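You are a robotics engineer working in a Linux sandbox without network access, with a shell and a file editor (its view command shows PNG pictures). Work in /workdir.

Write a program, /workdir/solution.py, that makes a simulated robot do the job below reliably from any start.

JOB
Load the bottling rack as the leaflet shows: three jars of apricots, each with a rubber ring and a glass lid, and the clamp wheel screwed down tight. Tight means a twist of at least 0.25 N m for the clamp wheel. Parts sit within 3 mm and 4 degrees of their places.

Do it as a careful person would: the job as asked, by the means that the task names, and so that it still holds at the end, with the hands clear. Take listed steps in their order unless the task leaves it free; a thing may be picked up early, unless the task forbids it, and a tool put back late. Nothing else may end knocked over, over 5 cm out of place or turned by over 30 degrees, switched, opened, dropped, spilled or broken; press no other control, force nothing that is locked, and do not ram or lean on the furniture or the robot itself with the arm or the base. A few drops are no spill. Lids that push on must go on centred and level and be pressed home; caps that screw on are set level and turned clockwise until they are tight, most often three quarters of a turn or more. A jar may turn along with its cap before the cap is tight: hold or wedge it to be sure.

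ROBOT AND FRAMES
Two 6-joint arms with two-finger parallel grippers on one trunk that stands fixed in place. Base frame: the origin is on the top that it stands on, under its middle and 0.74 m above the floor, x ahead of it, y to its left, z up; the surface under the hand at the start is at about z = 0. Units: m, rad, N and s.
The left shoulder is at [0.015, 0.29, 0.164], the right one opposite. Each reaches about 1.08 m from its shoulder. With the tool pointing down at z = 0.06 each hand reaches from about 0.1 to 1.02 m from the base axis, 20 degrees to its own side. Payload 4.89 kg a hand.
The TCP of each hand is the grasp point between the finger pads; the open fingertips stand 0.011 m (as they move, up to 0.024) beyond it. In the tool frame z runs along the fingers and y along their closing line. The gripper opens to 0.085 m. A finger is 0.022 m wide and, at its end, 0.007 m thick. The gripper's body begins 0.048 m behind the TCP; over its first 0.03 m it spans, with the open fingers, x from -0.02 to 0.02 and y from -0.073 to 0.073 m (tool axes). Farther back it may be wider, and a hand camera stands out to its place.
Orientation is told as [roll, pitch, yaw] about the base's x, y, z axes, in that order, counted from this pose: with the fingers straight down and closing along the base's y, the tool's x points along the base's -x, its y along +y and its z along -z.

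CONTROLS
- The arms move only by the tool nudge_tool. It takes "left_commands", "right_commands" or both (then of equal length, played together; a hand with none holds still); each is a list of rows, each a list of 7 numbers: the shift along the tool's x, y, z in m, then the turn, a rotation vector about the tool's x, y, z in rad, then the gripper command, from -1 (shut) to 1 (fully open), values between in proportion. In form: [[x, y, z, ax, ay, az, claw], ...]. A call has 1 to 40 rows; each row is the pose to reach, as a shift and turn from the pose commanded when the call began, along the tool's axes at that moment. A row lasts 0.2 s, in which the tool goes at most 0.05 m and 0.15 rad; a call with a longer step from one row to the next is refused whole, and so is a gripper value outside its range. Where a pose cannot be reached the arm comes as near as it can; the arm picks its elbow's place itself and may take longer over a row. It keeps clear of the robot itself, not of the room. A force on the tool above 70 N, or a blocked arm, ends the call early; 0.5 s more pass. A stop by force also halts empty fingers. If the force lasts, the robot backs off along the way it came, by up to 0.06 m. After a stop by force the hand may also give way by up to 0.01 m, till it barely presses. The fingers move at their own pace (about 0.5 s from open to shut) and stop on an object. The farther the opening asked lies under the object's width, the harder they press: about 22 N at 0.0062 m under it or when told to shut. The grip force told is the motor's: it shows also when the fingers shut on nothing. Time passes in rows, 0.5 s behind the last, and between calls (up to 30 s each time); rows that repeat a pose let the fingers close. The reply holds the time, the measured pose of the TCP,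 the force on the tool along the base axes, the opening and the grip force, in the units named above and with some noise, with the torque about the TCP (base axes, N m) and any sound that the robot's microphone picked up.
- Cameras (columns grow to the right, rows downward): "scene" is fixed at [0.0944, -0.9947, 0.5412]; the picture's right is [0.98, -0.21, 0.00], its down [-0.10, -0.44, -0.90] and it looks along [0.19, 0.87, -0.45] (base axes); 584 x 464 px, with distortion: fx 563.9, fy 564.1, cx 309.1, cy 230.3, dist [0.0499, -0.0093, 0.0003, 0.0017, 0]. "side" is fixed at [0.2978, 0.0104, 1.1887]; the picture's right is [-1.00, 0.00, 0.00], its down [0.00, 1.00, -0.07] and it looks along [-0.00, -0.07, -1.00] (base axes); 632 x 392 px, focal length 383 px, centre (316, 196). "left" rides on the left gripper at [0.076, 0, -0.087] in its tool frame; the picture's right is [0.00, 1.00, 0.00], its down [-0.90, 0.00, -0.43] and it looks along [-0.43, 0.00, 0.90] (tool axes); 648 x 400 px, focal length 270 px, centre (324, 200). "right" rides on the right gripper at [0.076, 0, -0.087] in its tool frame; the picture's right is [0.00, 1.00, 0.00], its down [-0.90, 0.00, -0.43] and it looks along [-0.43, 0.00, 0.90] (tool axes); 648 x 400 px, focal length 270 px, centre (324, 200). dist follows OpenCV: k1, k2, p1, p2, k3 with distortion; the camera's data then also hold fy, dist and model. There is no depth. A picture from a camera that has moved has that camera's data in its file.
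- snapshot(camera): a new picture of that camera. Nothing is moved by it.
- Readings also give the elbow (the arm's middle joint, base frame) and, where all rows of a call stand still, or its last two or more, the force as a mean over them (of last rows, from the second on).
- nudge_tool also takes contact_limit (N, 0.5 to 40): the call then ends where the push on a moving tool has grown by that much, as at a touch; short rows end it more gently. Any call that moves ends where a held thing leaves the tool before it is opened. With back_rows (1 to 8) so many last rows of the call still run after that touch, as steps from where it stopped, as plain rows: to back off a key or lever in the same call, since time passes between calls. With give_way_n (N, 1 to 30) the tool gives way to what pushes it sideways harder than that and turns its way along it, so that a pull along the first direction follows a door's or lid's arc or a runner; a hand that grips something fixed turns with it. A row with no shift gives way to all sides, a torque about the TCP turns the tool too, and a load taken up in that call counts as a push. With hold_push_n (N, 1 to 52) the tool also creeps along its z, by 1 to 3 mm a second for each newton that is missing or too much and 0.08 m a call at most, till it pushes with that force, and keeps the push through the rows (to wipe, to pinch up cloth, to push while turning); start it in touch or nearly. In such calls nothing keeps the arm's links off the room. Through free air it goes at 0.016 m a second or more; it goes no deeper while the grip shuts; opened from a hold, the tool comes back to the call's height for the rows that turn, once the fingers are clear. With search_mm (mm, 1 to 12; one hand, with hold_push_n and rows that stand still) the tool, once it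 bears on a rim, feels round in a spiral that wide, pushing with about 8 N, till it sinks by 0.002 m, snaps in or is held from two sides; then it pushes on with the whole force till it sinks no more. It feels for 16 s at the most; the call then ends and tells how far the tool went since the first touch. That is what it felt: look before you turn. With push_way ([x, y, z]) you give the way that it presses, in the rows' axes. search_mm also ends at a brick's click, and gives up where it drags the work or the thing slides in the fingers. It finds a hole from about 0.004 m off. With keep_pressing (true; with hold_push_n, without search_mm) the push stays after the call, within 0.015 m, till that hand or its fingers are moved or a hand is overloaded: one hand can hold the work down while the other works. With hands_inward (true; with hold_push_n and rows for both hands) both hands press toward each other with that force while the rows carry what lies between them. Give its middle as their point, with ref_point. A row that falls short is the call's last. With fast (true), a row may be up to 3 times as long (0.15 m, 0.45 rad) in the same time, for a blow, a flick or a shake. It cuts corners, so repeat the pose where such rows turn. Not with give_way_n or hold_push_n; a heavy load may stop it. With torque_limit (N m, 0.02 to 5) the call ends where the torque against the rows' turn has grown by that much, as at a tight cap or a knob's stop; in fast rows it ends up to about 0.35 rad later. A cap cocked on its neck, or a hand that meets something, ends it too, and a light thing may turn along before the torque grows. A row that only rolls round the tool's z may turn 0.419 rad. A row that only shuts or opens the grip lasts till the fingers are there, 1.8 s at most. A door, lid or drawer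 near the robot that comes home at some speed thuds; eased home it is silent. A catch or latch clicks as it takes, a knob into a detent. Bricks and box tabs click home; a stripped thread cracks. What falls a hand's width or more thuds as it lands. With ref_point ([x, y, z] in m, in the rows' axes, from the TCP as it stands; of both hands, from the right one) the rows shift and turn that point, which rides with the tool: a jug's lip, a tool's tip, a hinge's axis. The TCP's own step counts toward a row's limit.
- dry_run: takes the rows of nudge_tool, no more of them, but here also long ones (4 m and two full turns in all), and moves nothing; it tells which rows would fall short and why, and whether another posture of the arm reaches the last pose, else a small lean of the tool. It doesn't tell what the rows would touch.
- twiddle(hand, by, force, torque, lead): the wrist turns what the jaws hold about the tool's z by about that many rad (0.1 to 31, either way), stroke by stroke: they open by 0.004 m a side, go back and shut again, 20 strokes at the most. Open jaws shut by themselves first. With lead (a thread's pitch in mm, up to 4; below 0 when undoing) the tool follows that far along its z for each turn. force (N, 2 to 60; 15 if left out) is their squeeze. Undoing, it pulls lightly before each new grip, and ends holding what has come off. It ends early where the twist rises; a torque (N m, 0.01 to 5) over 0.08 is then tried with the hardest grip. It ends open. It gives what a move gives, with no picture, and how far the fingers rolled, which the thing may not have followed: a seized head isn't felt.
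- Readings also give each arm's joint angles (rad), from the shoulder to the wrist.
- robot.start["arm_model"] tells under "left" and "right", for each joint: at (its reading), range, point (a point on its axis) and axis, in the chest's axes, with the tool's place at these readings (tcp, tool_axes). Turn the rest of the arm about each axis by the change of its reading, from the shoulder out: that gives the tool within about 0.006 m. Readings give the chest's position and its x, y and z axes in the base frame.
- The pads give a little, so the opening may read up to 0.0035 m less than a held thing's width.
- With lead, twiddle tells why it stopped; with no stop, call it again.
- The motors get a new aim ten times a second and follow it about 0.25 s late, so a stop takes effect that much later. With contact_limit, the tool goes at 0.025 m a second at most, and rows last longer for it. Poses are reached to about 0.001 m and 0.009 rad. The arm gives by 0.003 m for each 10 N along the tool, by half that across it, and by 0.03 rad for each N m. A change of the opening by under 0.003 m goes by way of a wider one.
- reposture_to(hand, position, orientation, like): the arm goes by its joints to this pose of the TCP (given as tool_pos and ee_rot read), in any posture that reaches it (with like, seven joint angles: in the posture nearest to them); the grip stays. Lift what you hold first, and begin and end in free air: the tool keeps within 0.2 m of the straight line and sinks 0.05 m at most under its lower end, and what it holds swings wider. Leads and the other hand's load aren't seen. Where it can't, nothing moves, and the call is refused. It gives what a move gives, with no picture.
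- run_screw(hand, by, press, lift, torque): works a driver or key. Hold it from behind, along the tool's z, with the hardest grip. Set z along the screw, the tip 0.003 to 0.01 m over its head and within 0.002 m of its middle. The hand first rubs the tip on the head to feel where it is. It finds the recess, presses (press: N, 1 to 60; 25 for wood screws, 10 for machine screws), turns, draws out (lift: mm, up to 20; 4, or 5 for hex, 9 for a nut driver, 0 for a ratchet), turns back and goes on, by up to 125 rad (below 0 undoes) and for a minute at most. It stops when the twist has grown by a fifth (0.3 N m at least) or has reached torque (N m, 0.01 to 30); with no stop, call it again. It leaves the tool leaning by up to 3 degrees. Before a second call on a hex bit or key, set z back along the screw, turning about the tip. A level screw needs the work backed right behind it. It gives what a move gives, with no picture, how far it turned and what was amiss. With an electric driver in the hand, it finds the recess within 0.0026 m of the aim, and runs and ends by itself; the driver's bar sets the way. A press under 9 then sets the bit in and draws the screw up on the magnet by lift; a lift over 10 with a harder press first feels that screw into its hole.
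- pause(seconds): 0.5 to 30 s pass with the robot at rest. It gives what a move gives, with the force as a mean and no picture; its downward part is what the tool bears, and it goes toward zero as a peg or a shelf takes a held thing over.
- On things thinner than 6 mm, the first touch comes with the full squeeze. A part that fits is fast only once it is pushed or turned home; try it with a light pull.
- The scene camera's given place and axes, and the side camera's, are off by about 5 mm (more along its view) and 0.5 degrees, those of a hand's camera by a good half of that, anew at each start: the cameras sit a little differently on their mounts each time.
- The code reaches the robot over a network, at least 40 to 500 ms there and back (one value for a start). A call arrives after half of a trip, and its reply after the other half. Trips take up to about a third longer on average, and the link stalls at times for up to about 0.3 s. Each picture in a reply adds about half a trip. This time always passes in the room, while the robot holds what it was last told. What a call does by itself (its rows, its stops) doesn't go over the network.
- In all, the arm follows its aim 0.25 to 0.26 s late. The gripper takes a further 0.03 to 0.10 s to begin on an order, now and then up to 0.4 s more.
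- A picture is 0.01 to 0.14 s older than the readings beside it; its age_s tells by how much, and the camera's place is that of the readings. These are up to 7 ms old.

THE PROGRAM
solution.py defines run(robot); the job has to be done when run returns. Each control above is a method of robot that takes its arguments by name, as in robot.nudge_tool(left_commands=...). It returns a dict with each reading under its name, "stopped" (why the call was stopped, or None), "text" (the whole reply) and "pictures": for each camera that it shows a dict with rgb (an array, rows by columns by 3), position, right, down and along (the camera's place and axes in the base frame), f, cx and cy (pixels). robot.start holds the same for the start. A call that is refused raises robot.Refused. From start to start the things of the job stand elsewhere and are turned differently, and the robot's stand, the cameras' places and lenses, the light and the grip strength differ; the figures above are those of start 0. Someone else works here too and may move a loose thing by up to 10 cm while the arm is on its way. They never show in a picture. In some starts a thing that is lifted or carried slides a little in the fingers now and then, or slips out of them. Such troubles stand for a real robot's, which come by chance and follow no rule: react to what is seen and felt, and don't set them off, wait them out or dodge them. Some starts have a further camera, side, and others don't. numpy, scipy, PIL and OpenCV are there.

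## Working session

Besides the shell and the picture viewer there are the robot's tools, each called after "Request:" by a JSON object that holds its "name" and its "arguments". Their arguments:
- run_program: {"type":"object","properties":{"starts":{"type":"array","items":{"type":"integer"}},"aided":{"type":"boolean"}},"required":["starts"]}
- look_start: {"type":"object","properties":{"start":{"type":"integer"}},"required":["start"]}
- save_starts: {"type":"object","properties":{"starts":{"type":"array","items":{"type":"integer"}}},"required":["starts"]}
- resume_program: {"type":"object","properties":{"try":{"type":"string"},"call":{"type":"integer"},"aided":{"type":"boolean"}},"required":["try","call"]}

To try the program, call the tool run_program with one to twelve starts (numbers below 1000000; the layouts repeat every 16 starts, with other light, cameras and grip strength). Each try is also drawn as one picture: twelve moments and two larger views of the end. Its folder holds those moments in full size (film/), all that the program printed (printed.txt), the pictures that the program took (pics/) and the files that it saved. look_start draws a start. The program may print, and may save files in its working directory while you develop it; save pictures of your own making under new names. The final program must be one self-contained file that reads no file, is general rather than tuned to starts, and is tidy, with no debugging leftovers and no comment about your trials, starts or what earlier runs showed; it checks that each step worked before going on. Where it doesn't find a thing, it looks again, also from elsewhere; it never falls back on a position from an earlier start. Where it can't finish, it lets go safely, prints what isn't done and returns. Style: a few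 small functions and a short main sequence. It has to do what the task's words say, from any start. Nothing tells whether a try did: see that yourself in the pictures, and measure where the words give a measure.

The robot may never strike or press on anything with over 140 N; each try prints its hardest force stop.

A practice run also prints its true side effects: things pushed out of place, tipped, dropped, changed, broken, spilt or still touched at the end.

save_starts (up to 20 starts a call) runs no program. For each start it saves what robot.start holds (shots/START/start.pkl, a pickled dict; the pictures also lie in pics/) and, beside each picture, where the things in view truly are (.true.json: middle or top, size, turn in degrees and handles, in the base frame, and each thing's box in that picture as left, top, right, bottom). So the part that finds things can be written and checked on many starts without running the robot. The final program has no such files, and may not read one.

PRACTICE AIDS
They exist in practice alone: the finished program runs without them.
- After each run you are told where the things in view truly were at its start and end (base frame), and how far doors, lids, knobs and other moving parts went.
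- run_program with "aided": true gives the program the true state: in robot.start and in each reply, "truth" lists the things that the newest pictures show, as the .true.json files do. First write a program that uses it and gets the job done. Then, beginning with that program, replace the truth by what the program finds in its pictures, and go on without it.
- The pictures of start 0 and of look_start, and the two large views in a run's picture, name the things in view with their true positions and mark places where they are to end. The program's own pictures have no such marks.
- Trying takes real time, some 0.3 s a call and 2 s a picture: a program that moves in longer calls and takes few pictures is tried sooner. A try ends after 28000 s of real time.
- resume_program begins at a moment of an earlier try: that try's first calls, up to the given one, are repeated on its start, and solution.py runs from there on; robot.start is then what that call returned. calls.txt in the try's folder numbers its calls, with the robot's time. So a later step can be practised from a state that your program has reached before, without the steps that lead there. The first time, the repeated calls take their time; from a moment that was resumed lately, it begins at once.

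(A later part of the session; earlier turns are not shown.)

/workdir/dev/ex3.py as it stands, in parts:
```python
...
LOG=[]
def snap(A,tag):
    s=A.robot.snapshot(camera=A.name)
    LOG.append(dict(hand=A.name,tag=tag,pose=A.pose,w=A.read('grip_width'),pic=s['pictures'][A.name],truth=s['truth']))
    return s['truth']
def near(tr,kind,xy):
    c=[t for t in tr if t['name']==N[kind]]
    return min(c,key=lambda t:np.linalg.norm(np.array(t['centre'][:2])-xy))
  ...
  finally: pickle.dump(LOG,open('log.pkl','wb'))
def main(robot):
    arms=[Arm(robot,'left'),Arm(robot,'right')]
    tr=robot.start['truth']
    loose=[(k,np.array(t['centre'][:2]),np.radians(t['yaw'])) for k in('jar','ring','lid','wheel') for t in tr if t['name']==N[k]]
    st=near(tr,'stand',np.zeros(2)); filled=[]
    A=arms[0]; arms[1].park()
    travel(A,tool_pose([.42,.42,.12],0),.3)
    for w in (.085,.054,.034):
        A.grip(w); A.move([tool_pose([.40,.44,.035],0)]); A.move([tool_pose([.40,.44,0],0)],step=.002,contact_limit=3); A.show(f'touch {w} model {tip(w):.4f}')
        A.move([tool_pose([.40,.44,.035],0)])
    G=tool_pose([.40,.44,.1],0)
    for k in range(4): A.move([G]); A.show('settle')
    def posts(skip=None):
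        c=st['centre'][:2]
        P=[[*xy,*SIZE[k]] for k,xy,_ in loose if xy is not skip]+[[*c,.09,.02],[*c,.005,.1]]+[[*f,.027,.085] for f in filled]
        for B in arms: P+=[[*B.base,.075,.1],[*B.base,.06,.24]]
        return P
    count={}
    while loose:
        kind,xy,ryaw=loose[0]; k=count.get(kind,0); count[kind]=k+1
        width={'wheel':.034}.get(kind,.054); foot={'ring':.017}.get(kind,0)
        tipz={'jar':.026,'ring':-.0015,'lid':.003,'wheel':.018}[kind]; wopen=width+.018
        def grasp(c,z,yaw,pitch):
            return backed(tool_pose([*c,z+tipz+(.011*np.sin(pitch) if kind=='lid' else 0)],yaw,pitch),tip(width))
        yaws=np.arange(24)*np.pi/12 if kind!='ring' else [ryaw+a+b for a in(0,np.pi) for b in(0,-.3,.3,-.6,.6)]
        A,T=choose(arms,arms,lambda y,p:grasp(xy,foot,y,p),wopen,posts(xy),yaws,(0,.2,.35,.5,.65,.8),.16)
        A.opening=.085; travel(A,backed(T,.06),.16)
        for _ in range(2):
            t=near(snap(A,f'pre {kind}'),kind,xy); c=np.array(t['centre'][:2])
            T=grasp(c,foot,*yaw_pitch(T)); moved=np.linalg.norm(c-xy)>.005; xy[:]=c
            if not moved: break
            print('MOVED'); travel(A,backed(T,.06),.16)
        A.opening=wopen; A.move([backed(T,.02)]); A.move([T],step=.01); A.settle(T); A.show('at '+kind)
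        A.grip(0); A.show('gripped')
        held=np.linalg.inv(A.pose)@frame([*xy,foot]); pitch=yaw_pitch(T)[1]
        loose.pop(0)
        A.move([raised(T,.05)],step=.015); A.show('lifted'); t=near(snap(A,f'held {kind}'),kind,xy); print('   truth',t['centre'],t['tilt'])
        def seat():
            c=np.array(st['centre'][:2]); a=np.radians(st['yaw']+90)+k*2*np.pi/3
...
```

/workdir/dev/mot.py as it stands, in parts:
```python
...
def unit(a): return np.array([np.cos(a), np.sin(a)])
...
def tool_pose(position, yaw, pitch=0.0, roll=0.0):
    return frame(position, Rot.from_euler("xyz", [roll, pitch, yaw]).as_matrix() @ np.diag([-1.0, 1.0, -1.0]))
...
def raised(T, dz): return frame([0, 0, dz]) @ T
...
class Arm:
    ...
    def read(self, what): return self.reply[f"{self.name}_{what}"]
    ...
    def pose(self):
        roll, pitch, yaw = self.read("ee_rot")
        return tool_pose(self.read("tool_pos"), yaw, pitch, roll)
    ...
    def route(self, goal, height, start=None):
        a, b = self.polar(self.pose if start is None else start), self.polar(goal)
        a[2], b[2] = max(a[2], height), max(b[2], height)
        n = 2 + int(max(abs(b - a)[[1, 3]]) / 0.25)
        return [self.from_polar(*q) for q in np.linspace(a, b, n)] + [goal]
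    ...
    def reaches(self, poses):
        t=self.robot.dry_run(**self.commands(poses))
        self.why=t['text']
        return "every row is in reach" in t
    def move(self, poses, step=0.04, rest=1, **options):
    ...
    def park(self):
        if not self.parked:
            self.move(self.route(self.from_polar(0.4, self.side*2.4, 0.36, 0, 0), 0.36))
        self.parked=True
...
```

```bash
cd /workdir; cat > dev/showlog.py <<'E'
import sys,pickle,cv2,numpy as np
log=pickle.load(open(sys.argv[1],'rb')); cols=int(sys.argv[2]); sc=float(sys.argv[3]); x0,x1,y0,y1=map(int,sys.argv[4].split(','))
ims=[]
for i,l in enumerate(log):
    if any(l['tag'].startswith(t) or t==str(i) for t in sys.argv[5:]):
        im=cv2.resize(l['pic']['rgb'][y0:y1,x0:x1,::-1],None,fx=sc,fy=sc,interpolation=cv2.INTER_CUBIC)
        cv2.putText(im,f"{i} {l['tag']}",(5,15),0,.5,(0,255,255),1); ims.append(im)
while len(ims)%cols: ims.append(np.zeros_like(ims[0]))
cv2.imwrite('dev/m.png',np.vstack([np.hstack(ims[r:r+cols]) for r in range(0,len(ims),cols)]))
E
python3 dev/showlog.py runs/004_start2/log.pkl 4 1.4 150,500,90,400 'close' 'held wheel' 'down wheel'; cp dev/m.png dev/m2.png;  python3 dev/showlog.py runs/004_start2/log.pkl 4 1.4 150,500,90,400 'over' 'after jar' 'after ring'
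```

```text
(no output)
```

View /workdir/dev/m2.png

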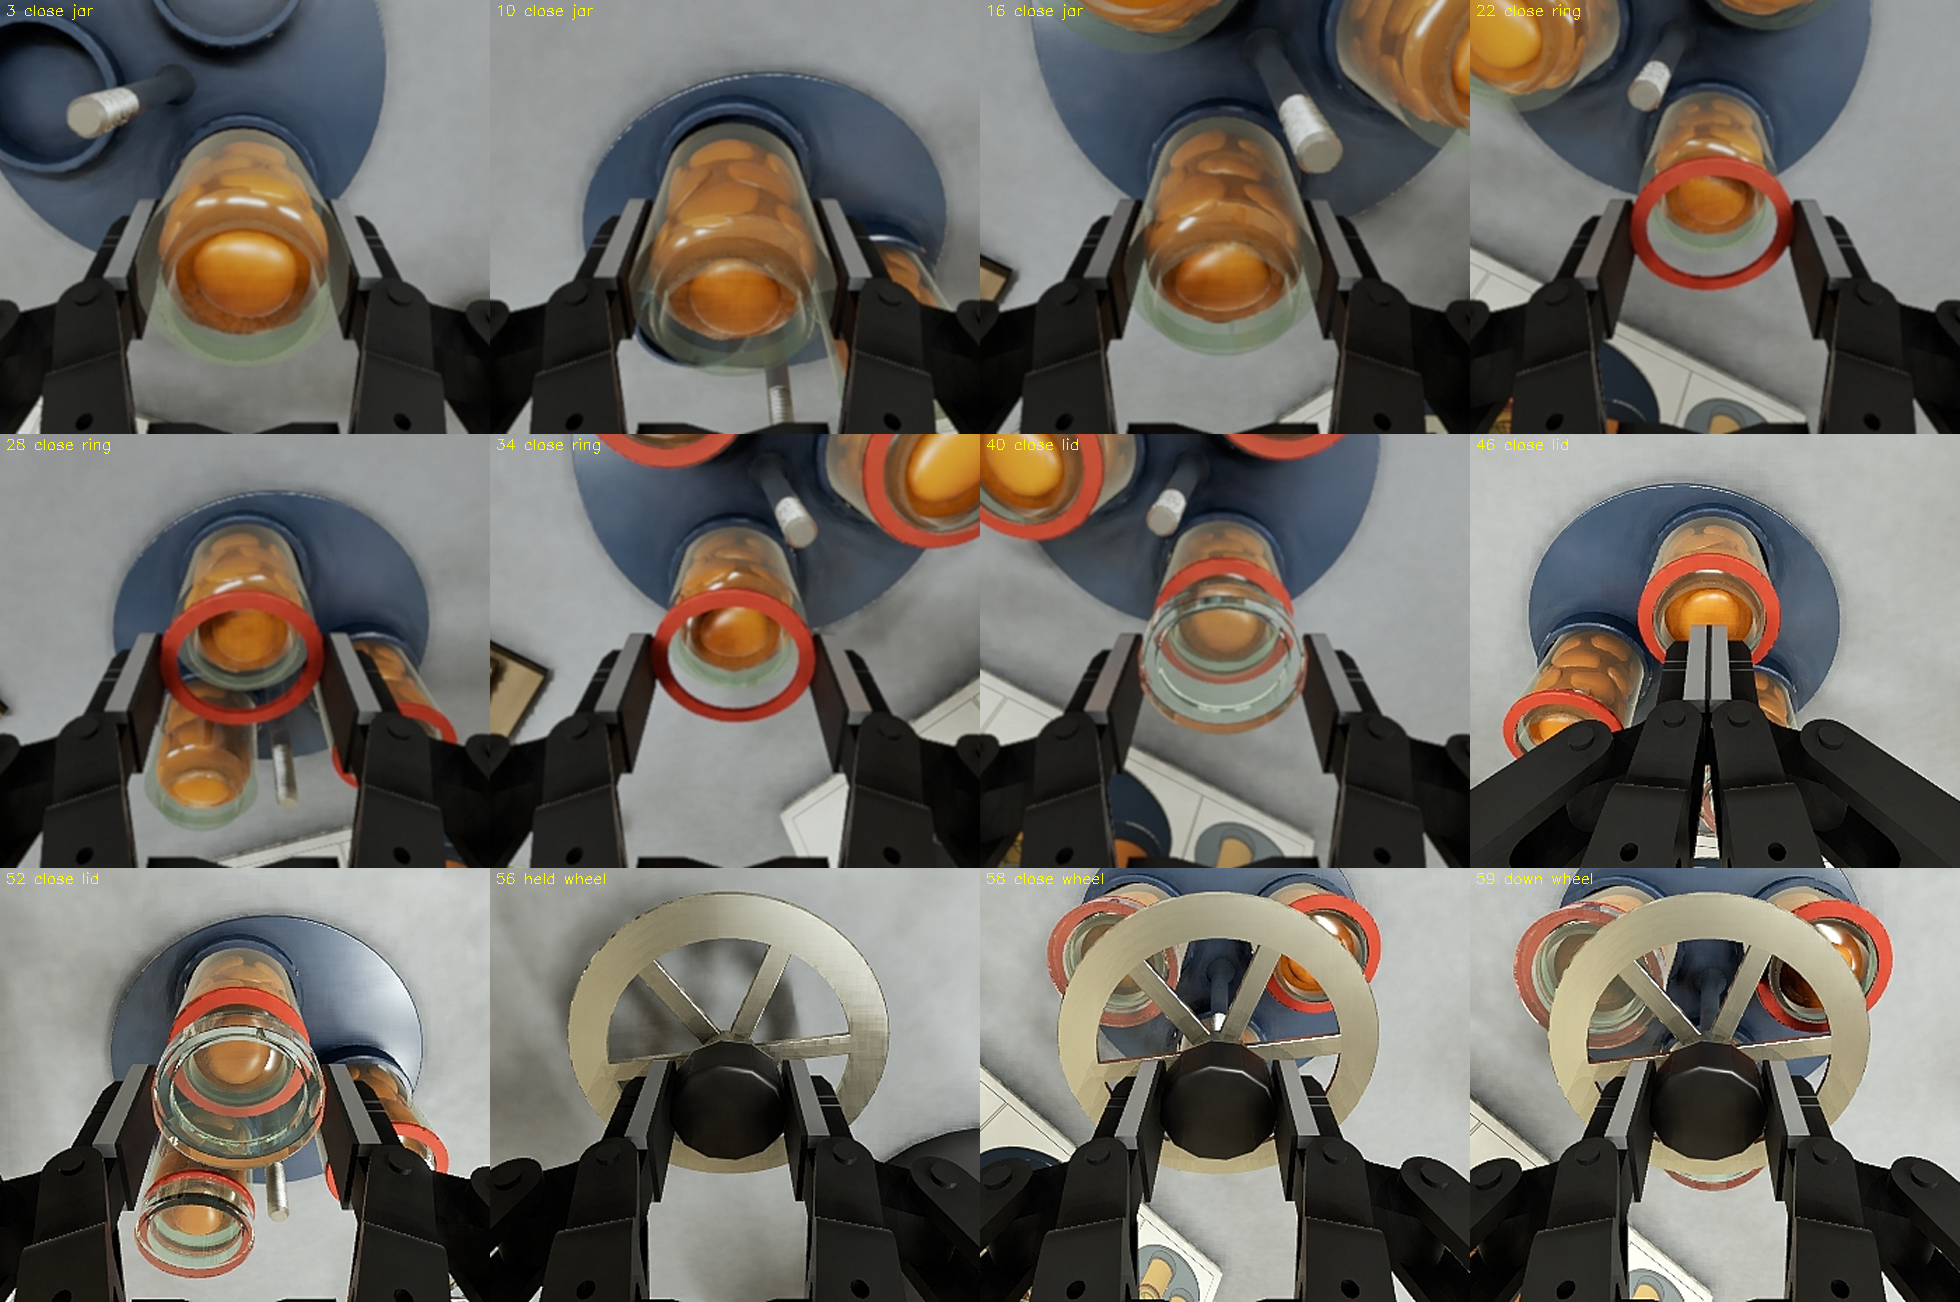

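View /workdir/dev/m.png

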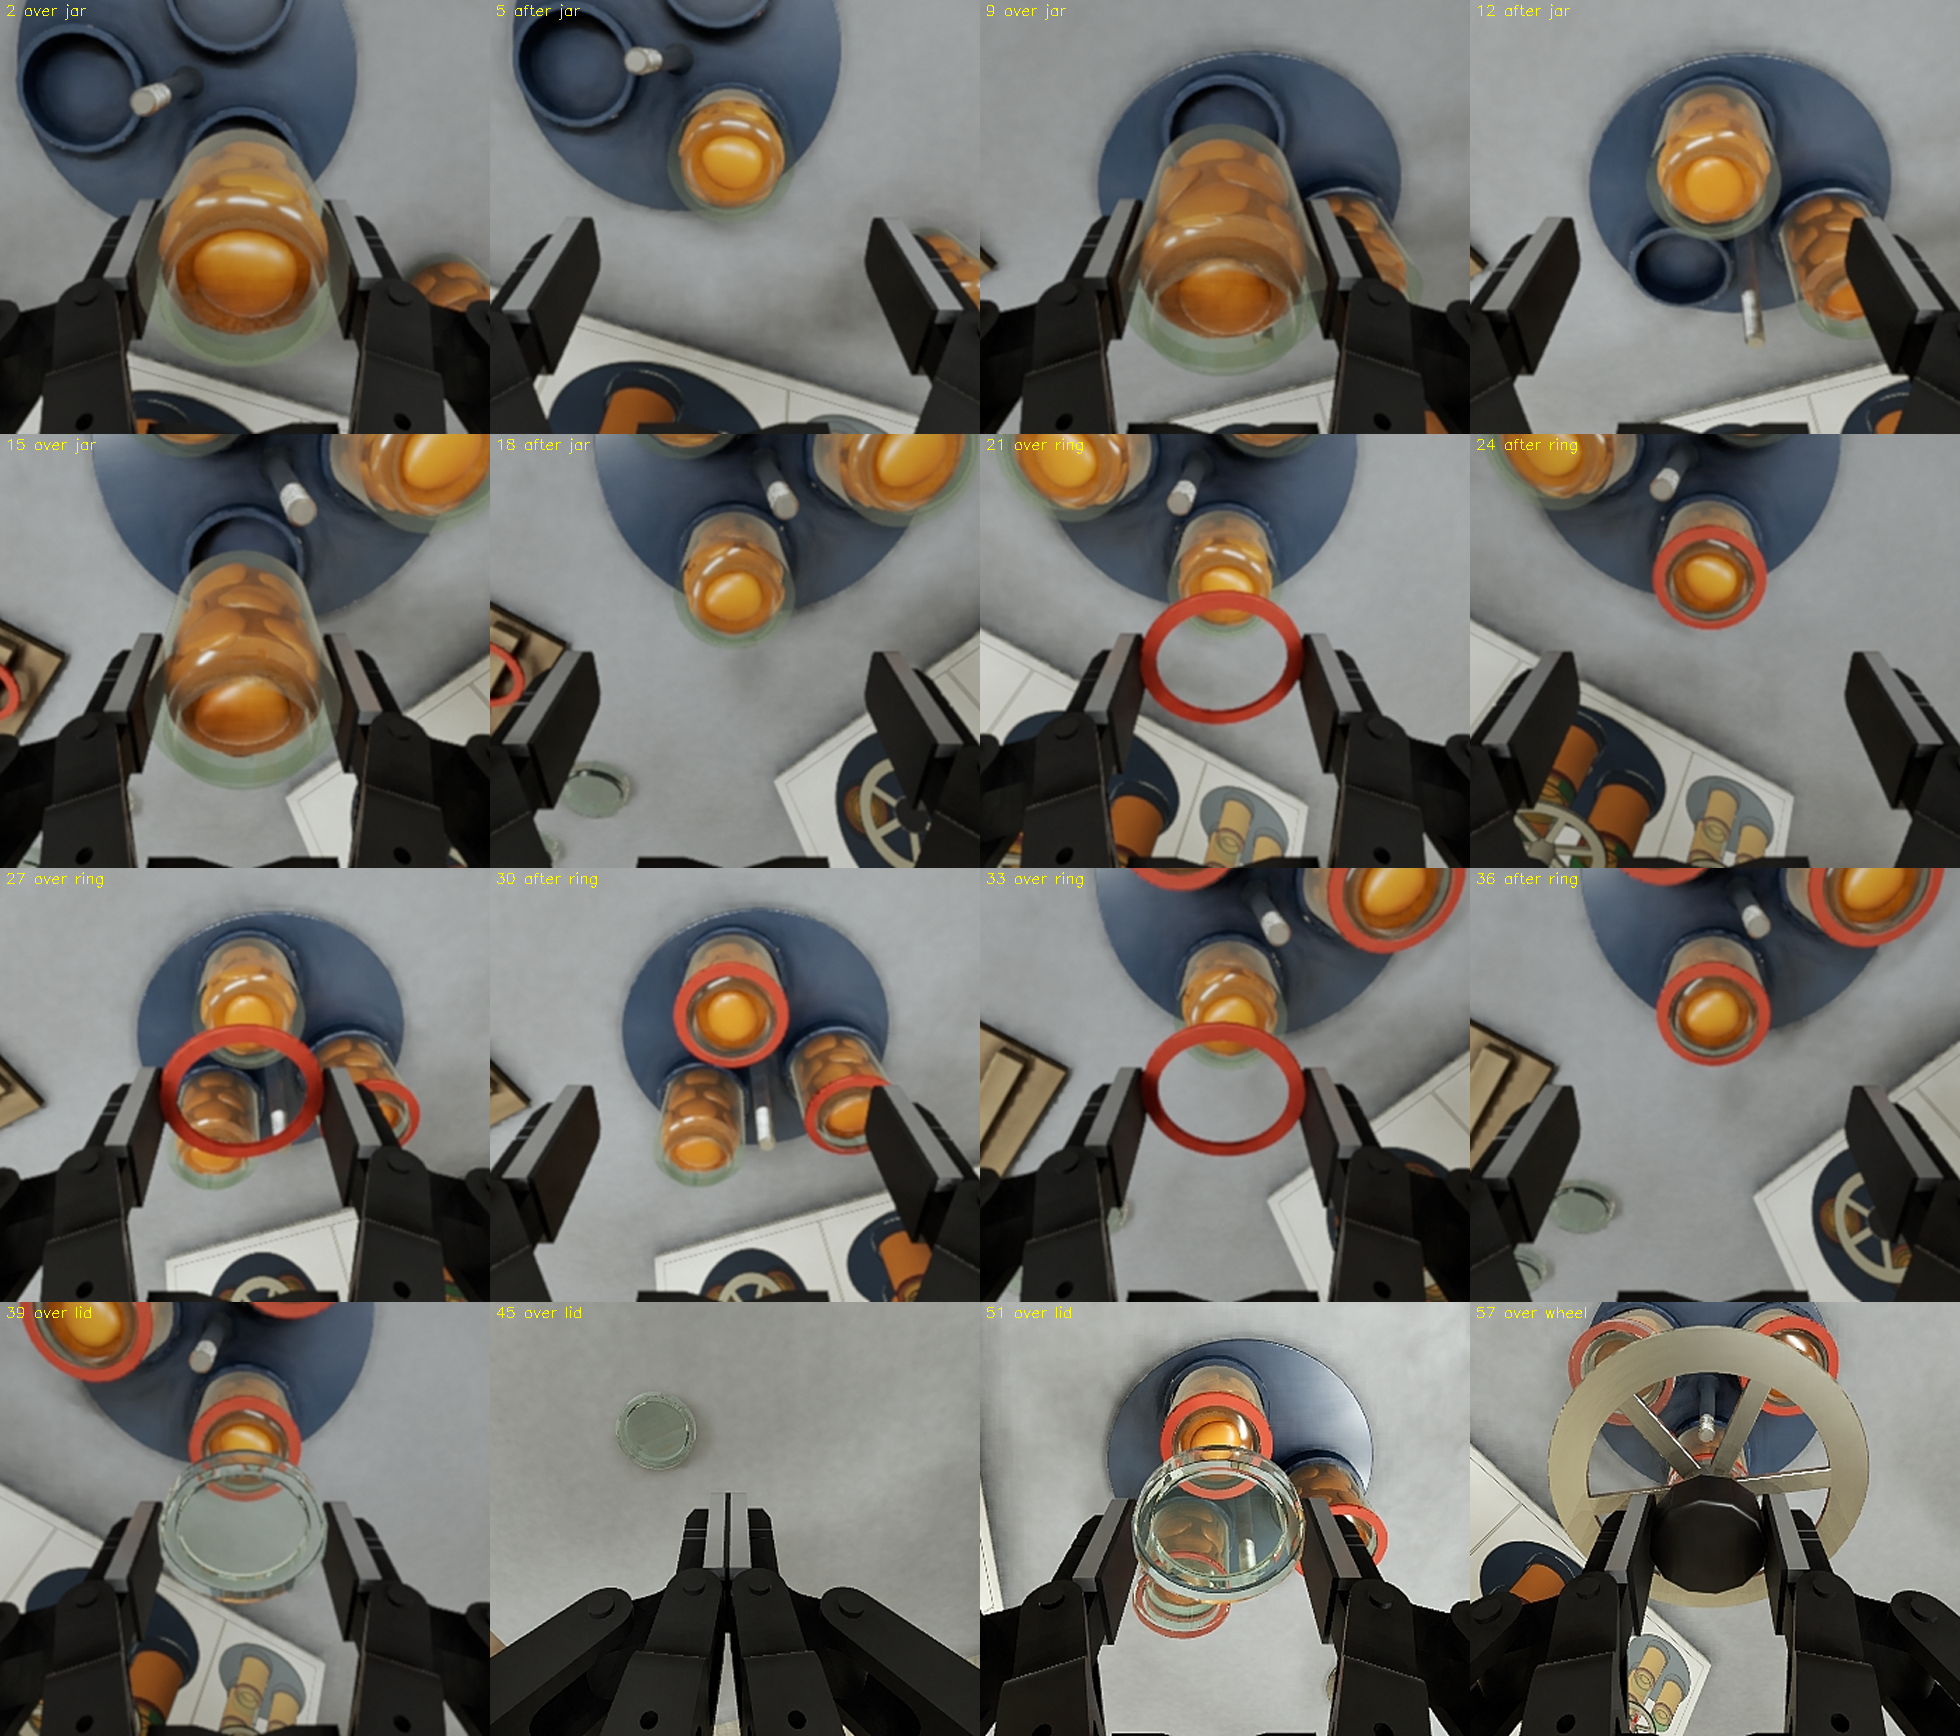

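```bash
cd /workdir; python3 - <<'E'
s=open('dev/ex3.py').read()
head=s[:s.index('def main(robot)')]
open('dev/ex4.py','w').write(head+'''
def main(robot):
    arms=[Arm(robot,'left'),Arm(robot,'right')]
    tr=robot.start['truth']; st=near(tr,'stand',np.zeros(2))
    for A in arms: A.move([raised(A.pose,max(0,.36-A.pose[2,3]))],rest=0)
    arms[1].reply=arms[0].reply=A.reply
    arms[1].park()
    for A in arms:
        s=A.side
        for x,y,yaw,pitch in ((.45,.1,0,.25),(.26,.08,0,.3),(.48,.45,0,.2),(.34,.45,0,.55),(.17,.7,1.2,.55)):
            T=tool_pose([x,s*y,.34],s*yaw,pitch)
            r=A.route(T,.34)
            if not A.reaches(r): print('view',x,y,A.why); continue
            A.move(r); A.parked=False; snap(A,'survey')
            if x==.26:
                c=np.array(near(LOG[-1]['truth'],'stand',np.zeros(2))['centre'][:2])
                h=np.arctan2(*(c-A.base)[::-1])+s*.3
                for tw,z,pitch in ((-1.5,.14,0),(0,.24,.44),(0,.15,-.3),(1.5,.14,0)):
                    T=tool_pose([*(c+unit(h+tw)*(0.02+.2*pitch)),z],h+tw,pitch)
                    r=A.route(T,z)
                    if not A.reaches(r): print('calib',tw,A.why); continue
                    A.move(r); snap(A,'calib')
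                if A is arms[0]:
                    T=tool_pose([*c,.15],h); A.move(A.route(T,.15)); 
                    ref=A.pose; tot=np.zeros(3)
                    for d in ([0,0,.01],[0,0,0],[0,0,0],[.0005,0,0],[.0005,0,0],[.0005,0,0],[-.0005,0,0],[-.0005,0,0],[-.0005,0,0],[0,0,.005],[0,0,.005],[0,.001,0],[0,-.001,0],[0,0,-.02],[0,0,.02]):
                        A.reply=robot.nudge_tool(left_commands=[[*d,0,0,0,1]]); tot+=d
                        D=np.linalg.inv(ref)@A.pose
                        print(d,np.round((D[:3,3]-tot)*1000,1),np.round(Rot.from_matrix(D[:3,:3]).as_rotvec()*1000),A.read('joint angles'))
        A.park()
''')
E
cat dev/mot.py dev/ex4.py > solution.py
```

```text
(no output)
```

Request:
{"name": "run_program", "arguments": {"starts": [3,7,10,12], "aided": true}}

```text
start 3: the program ran to its end; ended at 126 s after 80 calls; force stops 0; side effects: none; picture: runs/005_start3/film.png
truly, at the start (base frame, m): iron jar stand middle [0.259, 0.197, 0.05], turned 11.0 degrees; jar of apricots middle [0.064, 0.558, 0.034], turned -1.0 degrees; rubber ring middle [0.263, 0.02, 0.019], turned -97.0 degrees; glass lid middle [0.366, -0.086, 0.007], turned 178.0 degrees; jar of apricots middle [0.229, 0.397, 0.034], turned 61.0 degrees; rubber ring middle [0.253, -0.065, 0.019], turned -97.0 degrees; glass lid middle [0.446, -0.244, 0.007], turned 37.0 degrees; jar of apricots middle [0.223, 0.641, 0.034], turned 12.0 degrees; rubber ring middle [0.243, -0.149, 0.019], turned -97.0 degrees; glass lid middle [0.424, -0.007, 0.007], turned -98.0 degrees; clamp wheel middle [0.391, 0.403, 0.018], turned -180.0 degrees; leaflet middle [0.632, 0.145, 0.133], turned -94.0 degrees; ring rest middle [0.253, -0.065, 0.009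], turned -97.0 degrees
truly, at the end (base frame, m): iron jar stand middle [0.35, 0.163, 0.05], turned 11.0 degrees; jar of apricots middle [0.064, 0.558, 0.034], turned -1.0 degrees; rubber ring middle [0.263, 0.02, 0.019], turned -97.0 degrees; glass lid middle [0.366, -0.086, 0.007], turned 178.0 degrees; jar of apricots middle [0.229, 0.397, 0.034], turned 61.0 degrees; rubber ring middle [0.253, -0.065, 0.019], turned -97.0 degrees; glass lid middle [0.446, -0.244, 0.007], turned 37.0 degrees; jar of apricots middle [0.223, 0.641, 0.034], turned 12.0 degrees; rubber ring middle [0.243, -0.149, 0.019], turned -97.0 degrees; glass lid middle [0.424, -0.007, 0.007], turned -98.0 degrees; clamp wheel middle [0.391, 0.403, 0.018], turned -180.0 degrees
[0, 0, 0.01] [0.5 1.3 0.2] [ 0. -0. -0.] [0.372, -0.463, 0.0, 2.461, 2.0, 1.566, -0.169]
[0, 0, 0] [0.5 1.3 0.1] [-1. -0. -0.] [0.372, -0.464, 0.0, 2.461, 2.0, 1.566, -0.169]
[0, 0, 0] [0.5 1.3 0.1] [-1. -0. -0.] [0.372, -0.464, 0.0, 2.461, 2.0, 1.566, -0.169]
[0.0005, 0, 0] [0.  1.3 0.1] [-1. -0. -0.] [0.372, -0.464, 0.0, 2.461, 2.0, 1.566, -0.169]
[0.0005, 0, 0] [0.4 0.8 0.3] [-1. -0. -0.] [0.374, -0.466, 0.0, 2.463, 2.0, 1.566, -0.169]
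[0.0005, 0, 0] [-0.2  0.8  0.3] [-1. -0. -0.] [0.374, -0.466, 0.0, 2.463, 2.0, 1.566, -0.169]
[-0.0005, 0, 0] [0.3 0.8 0.3] [-1. -0. -0.] [0.374, -0.466, 0.0, 2.463, 2.0, 1.566, -0.169]
[-0.0005, 0, 0] [0.8 0.8 0.3] [-1. -0. -0.] [0.374, -0.466, 0.0, 2.463, 2.0, 1.566, -0.169]
[-0.0005, 0, 0] [ 0.3  1.1 -0.7] [-1. -0. -0.] [0.372, -0.464, 0.0, 2.459, 1.997, 1.566, -0.169]
[0, 0, 0.005] [ 0.6  1.3 -0.9] [ 0. -0. -0.] [0.372, -0.457, 0.0, 2.47, 2.014, 1.566, -0.169]
[0, 0, 0.005] [0.2 1.3 0.3] [ 0. -0. -0.] [0.372, -0.447, 0.0, 2.482, 2.037, 1.566, -0.169]
[0, 0.001, 0] [ 0.5  1.4 -0. ] [ 0. -0. -0.] [0.368, -0.45, 0.0, 2.482, 2.037, 1.566, -0.175]
[0, -0.001, 0] [0.1 1.3 0.1] [-1. -0. -0.] [0.372, -0.447, 0.0, 2.482, 2.037, 1.566, -0.169]
[0, 0, -0.02] [-0.3  1.5  0.3] [-1. -1.  0.] [0.372, -0.476, 0.0, 2.44, 1.969, 1.566, -0.171]
[0, 0, 0.02] [ 0.1  1.5 -0. ] [ 0.  2. -0.] [0.372, -0.445, 0.0, 2.48, 2.037, 1.566, -0.171]
calib 0 right hand would fall short: row 7, 8 (row 7: joint 3 at its end (1 is at the shoulder); short by 0.006 m and 0.07 rad; no clear posture reaches the last pose from here; it does with the tool turned by [0.506, -0.017, -0.157] rad about the base axes)

start 7: the program ran to its end; ended at 107 s after 81 calls; force stops 0; side effects: none; picture: runs/005_start7/film.png
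truly, at the start (base frame, m): iron jar stand middle [0.291, -0.034, 0.05], turned -87.0 degrees; jar of apricots middle [0.254, 0.155, 0.034], turned 64.0 degrees; rubber ring middle [0.261, -0.215, 0.019], turned -86.0 degrees; glass lid middle [0.457, -0.036, 0.007], turned 24.0 degrees; jar of apricots middle [0.386, 0.351, 0.034], turned -90.0 degrees; rubber ring middle [0.268, -0.3, 0.019], turned -86.0 degrees; glass lid middle [0.459, -0.225, 0.007], turned 175.0 degrees; jar of apricots middle [0.237, 0.237, 0.034], turned 92.0 degrees; rubber ring middle [0.274, -0.385, 0.019], turned -86.0 degrees; glass lid middle [0.178, -0.427, 0.007], turned -84.0 degrees; clamp wheel middle [0.437, 0.174, 0.018], turned 171.0 degrees; leaflet middle [0.647, 0.051, 0.133], turned -94.0 degrees; ring rest middle [0.268, -0.3, 0.009], turned -86.0 degrees
truly, at the end (base frame, m): iron jar stand middle [0.291, -0.034, 0.05], turned -87.0 degrees; jar of apricots middle [0.254, 0.155, 0.034], turned 64.0 degrees; rubber ring middle [0.261, -0.215, 0.019], turned -86.0 degrees; glass lid middle [0.457, -0.036, 0.007], turned 24.0 degrees; jar of apricots middle [0.386, 0.351, 0.034], turned -90.0 degrees; rubber ring middle [0.268, -0.3, 0.019], turned -86.0 degrees; glass lid middle [0.459, -0.225, 0.007], turned 175.0 degrees; jar of apricots middle [0.237, 0.237, 0.034], turned 92.0 degrees; rubber ring middle [0.274, -0.385, 0.019], turned -86.0 degrees; glass lid middle [0.178, -0.427, 0.007], turned -84.0 degrees; clamp wheel middle [0.437, 0.174, 0.018], turned 171.0 degrees
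[0, 0, 0.01] [-0.3  0.2 -0.4] [-0.  2.  0.] [0.836, 0.133, 0.0, 1.984, 2.115, 1.574, 0.04]
[0, 0, 0] [-0.1  0.2 -0.5] [0. 0. 0.] [0.836, 0.131, 0.0, 1.984, 2.117, 1.574, 0.04]
[0, 0, 0] [-0.1  0.2 -0.5] [0. 0. 0.] [0.836, 0.131, 0.0, 1.984, 2.117, 1.574, 0.04]
[0.0005, 0, 0] [-0.6  0.2 -0.5] [0. 0. 0.] [0.836, 0.131, 0.0, 1.984, 2.117, 1.574, 0.04]
[0.0005, 0, 0] [-0.1  0.7 -0.4] [0. 0. 0.] [0.836, 0.129, 0.0, 1.988, 2.117, 1.574, 0.038]
[0.0005, 0, 0] [-0.7  0.6 -0.3] [0. 0. 0.] [0.836, 0.129, 0.0, 1.986, 2.117, 1.574, 0.038]
[-0.0005, 0, 0] [ 0.4 -0.4 -0.1] [0. 0. 0.] [0.838, 0.129, 0.0, 1.988, 2.117, 1.574, 0.04]
[-0.0005, 0, 0] [-0.8 -0.1 -0.3] [0. 0. 0.] [0.836, 0.131, 0.0, 1.984, 2.117, 1.574, 0.038]
[-0.0005, 0, 0] [-0.6  0.3 -0.3] [0. 0. 0.] [0.836, 0.131, 0.0, 1.984, 2.117, 1.574, 0.038]
[0, 0, 0.005] [-0.3 -0.1 -0.1] [0. 0. 0.] [0.836, 0.14, 0.0, 1.991, 2.131, 1.574, 0.04]
[0, 0, 0.005] [-0.1  0.3  0. ] [-0.  2.  0.] [0.836, 0.147, 0.0, 1.998, 2.145, 1.574, 0.04]
[0, 0.001, 0] [ 0.2  0.3 -0.1] [0. 0. 0.] [0.833, 0.143, 0.0, 2.0, 2.145, 1.574, 0.037]
[0, -0.001, 0] [-0.2  0.1 -0.1] [0. 0. 0.] [0.836, 0.147, 0.0, 1.998, 2.145, 1.574, 0.04]
[0, 0, -0.02] [-0.3  0.3 -0.3] [0. 0. 0.] [0.836, 0.119, 0.0, 1.969, 2.089, 1.574, 0.038]
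[0, 0, 0.02] [-0.6  0.1 -1. ] [-0.  2.  0.] [0.836, 0.145, 0.0, 1.995, 2.142, 1.574, 0.04]

start 10: the program ran to its end; ended at 141 s after 81 calls; force stops 0; side effects: none; picture: runs/005_start10/film.png
truly, at the start (base frame, m): iron jar stand middle [0.354, 0.018, 0.05], turned 109.0 degrees; jar of apricots middle [0.116, 0.19, 0.034], turned -146.0 degrees; rubber ring middle [0.261, -0.196, 0.019], turned -76.0 degrees; glass lid middle [0.411, -0.211, 0.007], turned 7.0 degrees; jar of apricots middle [0.263, 0.248, 0.034], turned 77.0 degrees; rubber ring middle [0.281, -0.279, 0.019], turned -76.0 degrees; glass lid middle [0.103, -0.26, 0.007], turned -38.0 degrees; jar of apricots middle [0.194, 0.379, 0.034], turned -27.0 degrees; rubber ring middle [0.301, -0.362, 0.019], turned -76.0 degrees; glass lid middle [0.498, -0.34, 0.007], turned 137.0 degrees; clamp wheel middle [0.47, 0.304, 0.018], turned -166.0 degrees; leaflet middle [0.621, -0.011, 0.133], turned -84.0 degrees; ring rest middle [0.281, -0.279, 0.009], turned -76.0 degrees
truly, at the end (base frame, m): iron jar stand middle [0.354, 0.018, 0.05], turned 109.0 degrees; jar of apricots middle [0.116, 0.19, 0.034], turned -146.0 degrees; rubber ring middle [0.261, -0.196, 0.019], turned -76.0 degrees; glass lid middle [0.411, -0.211, 0.007], turned 7.0 degrees; jar of apricots middle [0.263, 0.248, 0.034], turned 77.0 degrees; rubber ring middle [0.281, -0.279, 0.019], turned -76.0 degrees; glass lid middle [0.103, -0.26, 0.007], turned -38.0 degrees; jar of apricots middle [0.194, 0.379, 0.034], turned -27.0 degrees; rubber ring middle [0.301, -0.362, 0.019], turned -76.0 degrees; glass lid middle [0.498, -0.34, 0.007], turned 137.0 degrees; clamp wheel middle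 [0.47, 0.304, 0.018], turned -166.0 degrees
[0, 0, 0.01] [-0.7  0.1 -0.1] [ 0. -0. -1.] [0.665, 0.108, 0.0, 2.011, 2.115, 1.569, 0.024]
[0, 0, 0] [-0.8  0.3 -0.1] [ 0. -0. -1.] [0.665, 0.108, 0.0, 2.011, 2.115, 1.569, 0.024]
[0, 0, 0] [-0.8  0.3 -0.1] [ 0. -0. -1.] [0.665, 0.108, 0.0, 2.011, 2.115, 1.569, 0.024]
[0.0005, 0, 0] [-1.3  0.3 -0.1] [ 0. -0. -1.] [0.665, 0.108, 0.0, 2.011, 2.115, 1.569, 0.024]
[0.0005, 0, 0] [-1.  -0.3  0.2] [ 0. -0. -1.] [0.667, 0.106, 0.0, 2.012, 2.117, 1.569, 0.026]
[0.0005, 0, 0] [-1.5 -0.3  0.2] [ 0. -0. -1.] [0.667, 0.106, 0.0, 2.012, 2.115, 1.569, 0.024]
[-0.0005, 0, 0] [-1.  -0.3  0.2] [ 0. -0. -1.] [0.667, 0.106, 0.0, 2.012, 2.115, 1.569, 0.024]
[-0.0005, 0, 0] [-1.2  0.4 -0.1] [ 0. -0. -1.] [0.665, 0.108, 0.0, 2.011, 2.115, 1.569, 0.024]
[-0.0005, 0, 0] [-0.6  0.4 -0.1] [ 0. -0. -1.] [0.665, 0.108, 0.0, 2.011, 2.115, 1.569, 0.024]
[0, 0, 0.005] [-0.9  0.3  0.2] [ 0. -0. -1.] [0.665, 0.115, 0.0, 2.018, 2.131, 1.569, 0.024]
[0, 0, 0.005] [-0.8  0.1  0.4] [ 0. -0. -1.] [0.665, 0.122, 0.0, 2.025, 2.145, 1.569, 0.024]
[0, 0.001, 0] [-0.6  0.3  0.1] [ 0. -0. -1.] [0.663, 0.12, 0.0, 2.026, 2.145, 1.569, 0.023]
[0, -0.001, 0] [-0.6  0.2  0.4] [ 0. -0. -1.] [0.665, 0.122, 0.0, 2.025, 2.145, 1.569, 0.024]
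[0, 0, -0.02] [-1.   1.8 -0.4] [ 0. -2. -1.] [0.661, 0.093, 0.0, 1.997, 2.089, 1.569, 0.021]
[0, 0, 0.02] [-1.   1.5  0.1] [ 0.  2. -1.] [0.663, 0.122, 0.0, 2.025, 2.143, 1.569, 0.021]

start 12: the program ran to its end; ended at 108 s after 81 calls; force stops 0; side effects: none; picture: runs/005_start12/film.png
truly, at the start (base frame, m): iron jar stand middle [0.261, -0.032, 0.05], turned 85.0 degrees; jar of apricots middle [0.448, -0.06, 0.034], turned 22.0 degrees; rubber ring middle [0.261, -0.197, 0.019], turned -94.0 degrees; glass lid middle [0.11, -0.176, 0.007], turned -145.0 degrees; jar of apricots middle [0.15, 0.179, 0.034], turned -132.0 degrees; rubber ring middle [0.255, -0.282, 0.019], turned -94.0 degrees; glass lid middle [0.415, -0.359, 0.007], turned -11.0 degrees; jar of apricots middle [0.151, 0.325, 0.034], turned -30.0 degrees; rubber ring middle [0.25, -0.367, 0.019], turned -94.0 degrees; glass lid middle [0.387, -0.442, 0.007], turned 4.0 degrees; clamp wheel middle [0.387, 0.212, 0.018], turned -107.0 degrees; leaflet middle [0.613, -0.107, 0.133], turned -94.0 degrees; ring rest middle [0.255, -0.282, 0.009], turned -94.0 degrees
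truly, at the end (base frame, m): iron jar stand middle [0.261, -0.032, 0.05], turned 85.0 degrees; jar of apricots middle [0.448, -0.06, 0.034], turned 22.0 degrees; rubber ring middle [0.261, -0.197, 0.019], turned -94.0 degrees; glass lid middle [0.11, -0.176, 0.007], turned -145.0 degrees; jar of apricots middle [0.15, 0.179, 0.034], turned -132.0 degrees; rubber ring middle [0.255, -0.282, 0.019], turned -94.0 degrees; glass lid middle [0.415, -0.359, 0.007], turned -11.0 degrees; jar of apricots middle [0.151, 0.325, 0.034], turned -30.0 degrees; rubber ring middle [0.25, -0.367, 0.019], turned -94.0 degrees; glass lid middle [0.387, -0.442, 0.007], turned 4.0 degrees; clamp wheel middle [0.387, 0.212, 0.018], turned -107.0 degrees
[0, 0, 0.01] [-0.   0.2 -0.2] [-0. -0. -0.] [0.876, 0.094, 0.0, 2.028, 2.126, 1.569, 0.028]
[0, 0, 0] [-0.1  0.2  0. ] [ 2. -0. -0.] [0.876, 0.094, 0.0, 2.028, 2.128, 1.569, 0.028]
[0, 0, 0] [-0.1  0.2 -0.1] [ 2. -0. -0.] [0.876, 0.094, 0.0, 2.028, 2.128, 1.569, 0.028]
[0.0005, 0, 0] [-0.6  0.2 -0.1] [ 2. -0. -0.] [0.876, 0.094, 0.0, 2.028, 2.128, 1.569, 0.028]
[0.0005, 0, 0] [-0.4 -0.6 -0. ] [-0. -0. -0.] [0.878, 0.094, 0.0, 2.03, 2.128, 1.569, 0.03]
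[0.0005, 0, 0] [-0.   0.4  0.1] [ 2. -1.  0.] [0.876, 0.093, 0.0, 2.032, 2.128, 1.567, 0.028]
[-0.0005, 0, 0] [0.5 0.3 0.1] [ 2. -0. -0.] [0.876, 0.093, 0.0, 2.032, 2.128, 1.569, 0.028]
[-0.0005, 0, 0] [ 0.3 -0.5  0.1] [-0. -0. -0.] [0.878, 0.094, 0.0, 2.03, 2.128, 1.569, 0.03]
[-0.0005, 0, 0] [-0.4  0.3  0.1] [ 2. -0. -0.] [0.876, 0.096, 0.0, 2.028, 2.128, 1.567, 0.028]
[0, 0, 0.005] [-0.1  0.  -0.1] [-0. -0. -0.] [0.876, 0.101, 0.0, 2.035, 2.14, 1.569, 0.028]
[0, 0, 0.005] [ 0.   0.3 -0.1] [ 2. -1.  0.] [0.876, 0.11, 0.0, 2.042, 2.155, 1.569, 0.028]
[0, 0.001, 0] [ 0.6  0.1 -0. ] [ 2. -1.  0.] [0.874, 0.106, 0.0, 2.044, 2.155, 1.567, 0.026]
[0, -0.001, 0] [-0.3  0.2  0. ] [-0. -0. -0.] [0.876, 0.11, 0.0, 2.042, 2.155, 1.569, 0.028]
[0, 0, -0.02] [-0.1  0.2  0.4] [-0. -1.  0.] [0.876, 0.082, 0.0, 2.014, 2.101, 1.569, 0.028]
[0, 0, 0.02] [0.1 0.  0.9] [-0. -0. -0.] [0.876, 0.11, 0.0, 2.044, 2.157, 1.569, 0.028]
```

```bash
cd /workdir; cat runs/00[56]*/printed.txt | cut -c1-260
```

```text
[0, 0, 0.01] [-0.7  0.1 -0.1] [ 0. -0. -1.] [0.665, 0.108, 0.0, 2.011, 2.115, 1.569, 0.024]
[0, 0, 0] [-0.8  0.3 -0.1] [ 0. -0. -1.] [0.665, 0.108, 0.0, 2.011, 2.115, 1.569, 0.024]
[0, 0, 0] [-0.8  0.3 -0.1] [ 0. -0. -1.] [0.665, 0.108, 0.0, 2.011, 2.115, 1.569, 0.024]
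[0.0005, 0, 0] [-1.3  0.3 -0.1] [ 0. -0. -1.] [0.665, 0.108, 0.0, 2.011, 2.115, 1.569, 0.024]
[0.0005, 0, 0] [-1.  -0.3  0.2] [ 0. -0. -1.] [0.667, 0.106, 0.0, 2.012, 2.117, 1.569, 0.026]
[0.0005, 0, 0] [-1.5 -0.3  0.2] [ 0. -0. -1.] [0.667, 0.106, 0.0, 2.012, 2.115, 1.569, 0.024]
[-0.0005, 0, 0] [-1.  -0.3  0.2] [ 0. -0. -1.] [0.667, 0.106, 0.0, 2.012, 2.115, 1.569, 0.024]
[-0.0005, 0, 0] [-1.2  0.4 -0.1] [ 0. -0. -1.] [0.665, 0.108, 0.0, 2.011, 2.115, 1.569, 0.024]
[-0.0005, 0, 0] [-0.6  0.4 -0.1] [ 0. -0. -1.] [0.665, 0.108, 0.0, 2.011, 2.115, 1.569, 0.024]
[0, 0, 0.005] [-0.9  0.3  0.2] [ 0. -0. -1.] [0.665, 0.115, 0.0, 2.018, 2.131, 1.569, 0.024]
[0, 0, 0.005] [-0.8  0.1  0.4] [ 0. -0. -1.] [0.665, 0.122, 0.0, 2.025, 2.145, 1.569, 0.024]
[0, 0.001, 0] [-0.6  0.3  0.1] [ 0. -0. -1.] [0.663, 0.12, 0.0, 2.026, 2.145, 1.569, 0.023]
[0, -0.001, 0] [-0.6  0.2  0.4] [ 0. -0. -1.] [0.665, 0.122, 0.0, 2.025, 2.145, 1.569, 0.024]
[0, 0, -0.02] [-1.   1.8 -0.4] [ 0. -2. -1.] [0.661, 0.093, 0.0, 1.997, 2.089, 1.569, 0.021]
[0, 0, 0.02] [-1.   1.5  0.1] [ 0.  2. -1.] [0.663, 0.122, 0.0, 2.025, 2.143, 1.569, 0.021]
[0, 0, 0.01] [-0.   0.2 -0.2] [-0. -0. -0.] [0.876, 0.094, 0.0, 2.028, 2.126, 1.569, 0.028]
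[0, 0, 0] [-0.1  0.2  0. ] [ 2. -0. -0.] [0.876, 0.094, 0.0, 2.028, 2.128, 1.569, 0.028]
[0, 0, 0] [-0.1  0.2 -0.1] [ 2. -0. -0.] [0.876, 0.094, 0.0, 2.028, 2.128, 1.569, 0.028]
[0.0005, 0, 0] [-0.6  0.2 -0.1] [ 2. -0. -0.] [0.876, 0.094, 0.0, 2.028, 2.128, 1.569, 0.028]
[0.0005, 0, 0] [-0.4 -0.6 -0. ] [-0. -0. -0.] [0.878, 0.094, 0.0, 2.03, 2.128, 1.569, 0.03]
[0.0005, 0, 0] [-0.   0.4  0.1] [ 2. -1.  0.] [0.876, 0.093, 0.0, 2.032, 2.128, 1.567, 0.028]
[-0.0005, 0, 0] [0.5 0.3 0.1] [ 2. -0. -0.] [0.876, 0.093, 0.0, 2.032, 2.128, 1.569, 0.028]
[-0.0005, 0, 0] [ 0.3 -0.5  0.1] [-0. -0. -0.] [0.878, 0.094, 0.0, 2.03, 2.128, 1.569, 0.03]
[-0.0005, 0, 0] [-0.4  0.3  0.1] [ 2. -0. -0.] [0.876, 0.096, 0.0, 2.028, 2.128, 1.567, 0.028]
[0, 0, 0.005] [-0.1  0.  -0.1] [-0. -0. -0.] [0.876, 0.101, 0.0, 2.035, 2.14, 1.569, 0.028]
[0, 0, 0.005] [ 0.   0.3 -0.1] [ 2. -1.  0.] [0.876, 0.11, 0.0, 2.042, 2.155, 1.569, 0.028]
[0, 0.001, 0] [ 0.6  0.1 -0. ] [ 2. -1.  0.] [0.874, 0.106, 0.0, 2.044, 2.155, 1.567, 0.026]
[0, -0.001, 0] [-0.3  0.2  0. ] [-0. -0. -0.] [0.876, 0.11, 0.0, 2.042, 2.155, 1.569, 0.028]
[0, 0, -0.02] [-0.1  0.2  0.4] [-0. -1.  0.] [0.876, 0.082, 0.0, 2.014, 2.101, 1.569, 0.028]
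[0, 0, 0.02] [0.1 0.  0.9] [-0. -0. -0.] [0.876, 0.11, 0.0, 2.044, 2.157, 1.569, 0.028]
[0, 0, 0.01] [0.5 1.3 0.2] [ 0. -0. -0.] [0.372, -0.463, 0.0, 2.461, 2.0, 1.566, -0.169]
[0, 0, 0] [0.5 1.3 0.1] [-1. -0. -0.] [0.372, -0.464, 0.0, 2.461, 2.0, 1.566, -0.169]
[0, 0, 0] [0.5 1.3 0.1] [-1. -0. -0.] [0.372, -0.464, 0.0, 2.461, 2.0, 1.566, -0.169]
[0.0005, 0, 0] [0.  1.3 0.1] [-1. -0. -0.] [0.372, -0.464, 0.0, 2.461, 2.0, 1.566, -0.169]
[0.0005, 0, 0] [0.4 0.8 0.3] [-1. -0. -0.] [0.374, -0.466, 0.0, 2.463, 2.0, 1.566, -0.169]
[0.0005, 0, 0] [-0.2  0.8  0.3] [-1. -0. -0.] [0.374, -0.466, 0.0, 2.463, 2.0, 1.566, -0.169]
[-0.0005, 0, 0] [0.3 0.8 0.3] [-1. -0. -0.] [0.374, -0.466, 0.0, 2.463, 2.0, 1.566, -0.169]
[-0.0005, 0, 0] [0.8 0.8 0.3] [-1. -0. -0.] [0.374, -0.466, 0.0, 2.463, 2.0, 1.566, -0.169]
[-0.0005, 0, 0] [ 0.3  1.1 -0.7] [-1. -0. -0.] [0.372, -0.464, 0.0, 2.459, 1.997, 1.566, -0.169]
[0, 0, 0.005] [ 0.6  1.3 -0.9] [ 0. -0. -0.] [0.372, -0.457, 0.0, 2.47, 2.014, 1.566, -0.169]
[0, 0, 0.005] [0.2 1.3 0.3] [ 0. -0. -0.] [0.372, -0.447, 0.0, 2.482, 2.037, 1.566, -0.169]
[0, 0.001, 0] [ 0.5  1.4 -0. ] [ 0. -0. -0.] [0.368, -0.45, 0.0, 2.482, 2.037, 1.566, -0.175]
[0, -0.001, 0] [0.1 1.3 0.1] [-1. -0. -0.] [0.372, -0.447, 0.0, 2.482, 2.037, 1.566, -0.169]
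[0, 0, -0.02] [-0.3  1.5  0.3] [-1. -1.  0.] [0.372, -0.476, 0.0, 2.44, 1.969, 1.566, -0.171]
[0, 0, 0.02] [ 0.1  1.5 -0. ] [ 0.  2. -0.] [0.372, -0.445, 0.0, 2.48, 2.037, 1.566, -0.171]
calib 0 right hand would fall short: row 7, 8 (row 7: joint 3 at its end (1 is at the shoulder); short by 0.006 m and 0.07 rad; no clear posture reaches the last pose from here; it does with the tool turned by [0.506, -0.017, -0.157] rad about the base axes)
[0, 0, 0.01] [-0.3  0.2 -0.4] [-0.  2.  0.] [0.836, 0.133, 0.0, 1.984, 2.115, 1.574, 0.04]
[0, 0, 0] [-0.1  0.2 -0.5] [0. 0. 0.] [0.836, 0.131, 0.0, 1.984, 2.117, 1.574, 0.04]
[0, 0, 0] [-0.1  0.2 -0.5] [0. 0. 0.] [0.836, 0.131, 0.0, 1.984, 2.117, 1.574, 0.04]
[0.0005, 0, 0] [-0.6  0.2 -0.5] [0. 0. 0.] [0.836, 0.131, 0.0, 1.984, 2.117, 1.574, 0.04]
[0.0005, 0, 0] [-0.1  0.7 -0.4] [0. 0. 0.] [0.836, 0.129, 0.0, 1.988, 2.117, 1.574, 0.038]
[0.0005, 0, 0] [-0.7  0.6 -0.3] [0. 0. 0.] [0.836, 0.129, 0.0, 1.986, 2.117, 1.574, 0.038]
[-0.0005, 0, 0] [ 0.4 -0.4 -0.1] [0. 0. 0.] [0.838, 0.129, 0.0, 1.988, 2.117, 1.574, 0.04]
[-0.0005, 0, 0] [-0.8 -0.1 -0.3] [0. 0. 0.] [0.836, 0.131, 0.0, 1.984, 2.117, 1.574, 0.038]
[-0.0005, 0, 0] [-0.6  0.3 -0.3] [0. 0. 0.] [0.836, 0.131, 0.0, 1.984, 2.117, 1.574, 0.038]
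[0, 0, 0.005] [-0.3 -0.1 -0.1] [0. 0. 0.] [0.836, 0.14, 0.0, 1.991, 2.131, 1.574, 0.04]
[0, 0, 0.005] [-0.1  0.3  0. ] [-0.  2.  0.] [0.836, 0.147, 0.0, 1.998, 2.145, 1.574, 0.04]
[0, 0.001, 0] [ 0.2  0.3 -0.1] [0. 0. 0.] [0.833, 0.143, 0.0, 2.0, 2.145, 1.574, 0.037]
[0, -0.001, 0] [-0.2  0.1 -0.1] [0. 0. 0.] [0.836, 0.147, 0.0, 1.998, 2.145, 1.574, 0.04]
[0, 0, -0.02] [-0.3  0.3 -0.3] [0. 0. 0.] [0.836, 0.119, 0.0, 1.969, 2.089, 1.574, 0.038]
[0, 0, 0.02] [-0.6  0.1 -1. ] [-0.  2.  0.] [0.836, 0.145, 0.0, 1.995, 2.142, 1.574, 0.04]
```

```bash
cd /workdir; python3 dev/showlog.py runs/005_start3/log.pkl 4 0.75 0,648,0,400 survey; cp dev/m.png dev/m2.png; python3 dev/showlog.py runs/005_start10/log.pkl 4 0.75 0,648,0,400 survey; python3 -c "
import cv2,numpy as np
cv2.imwrite('dev/m.png',np.vstack([cv2.imread('dev/m2.png'),cv2.imread('dev/m.png')]))"
```

```text
(no output)
```

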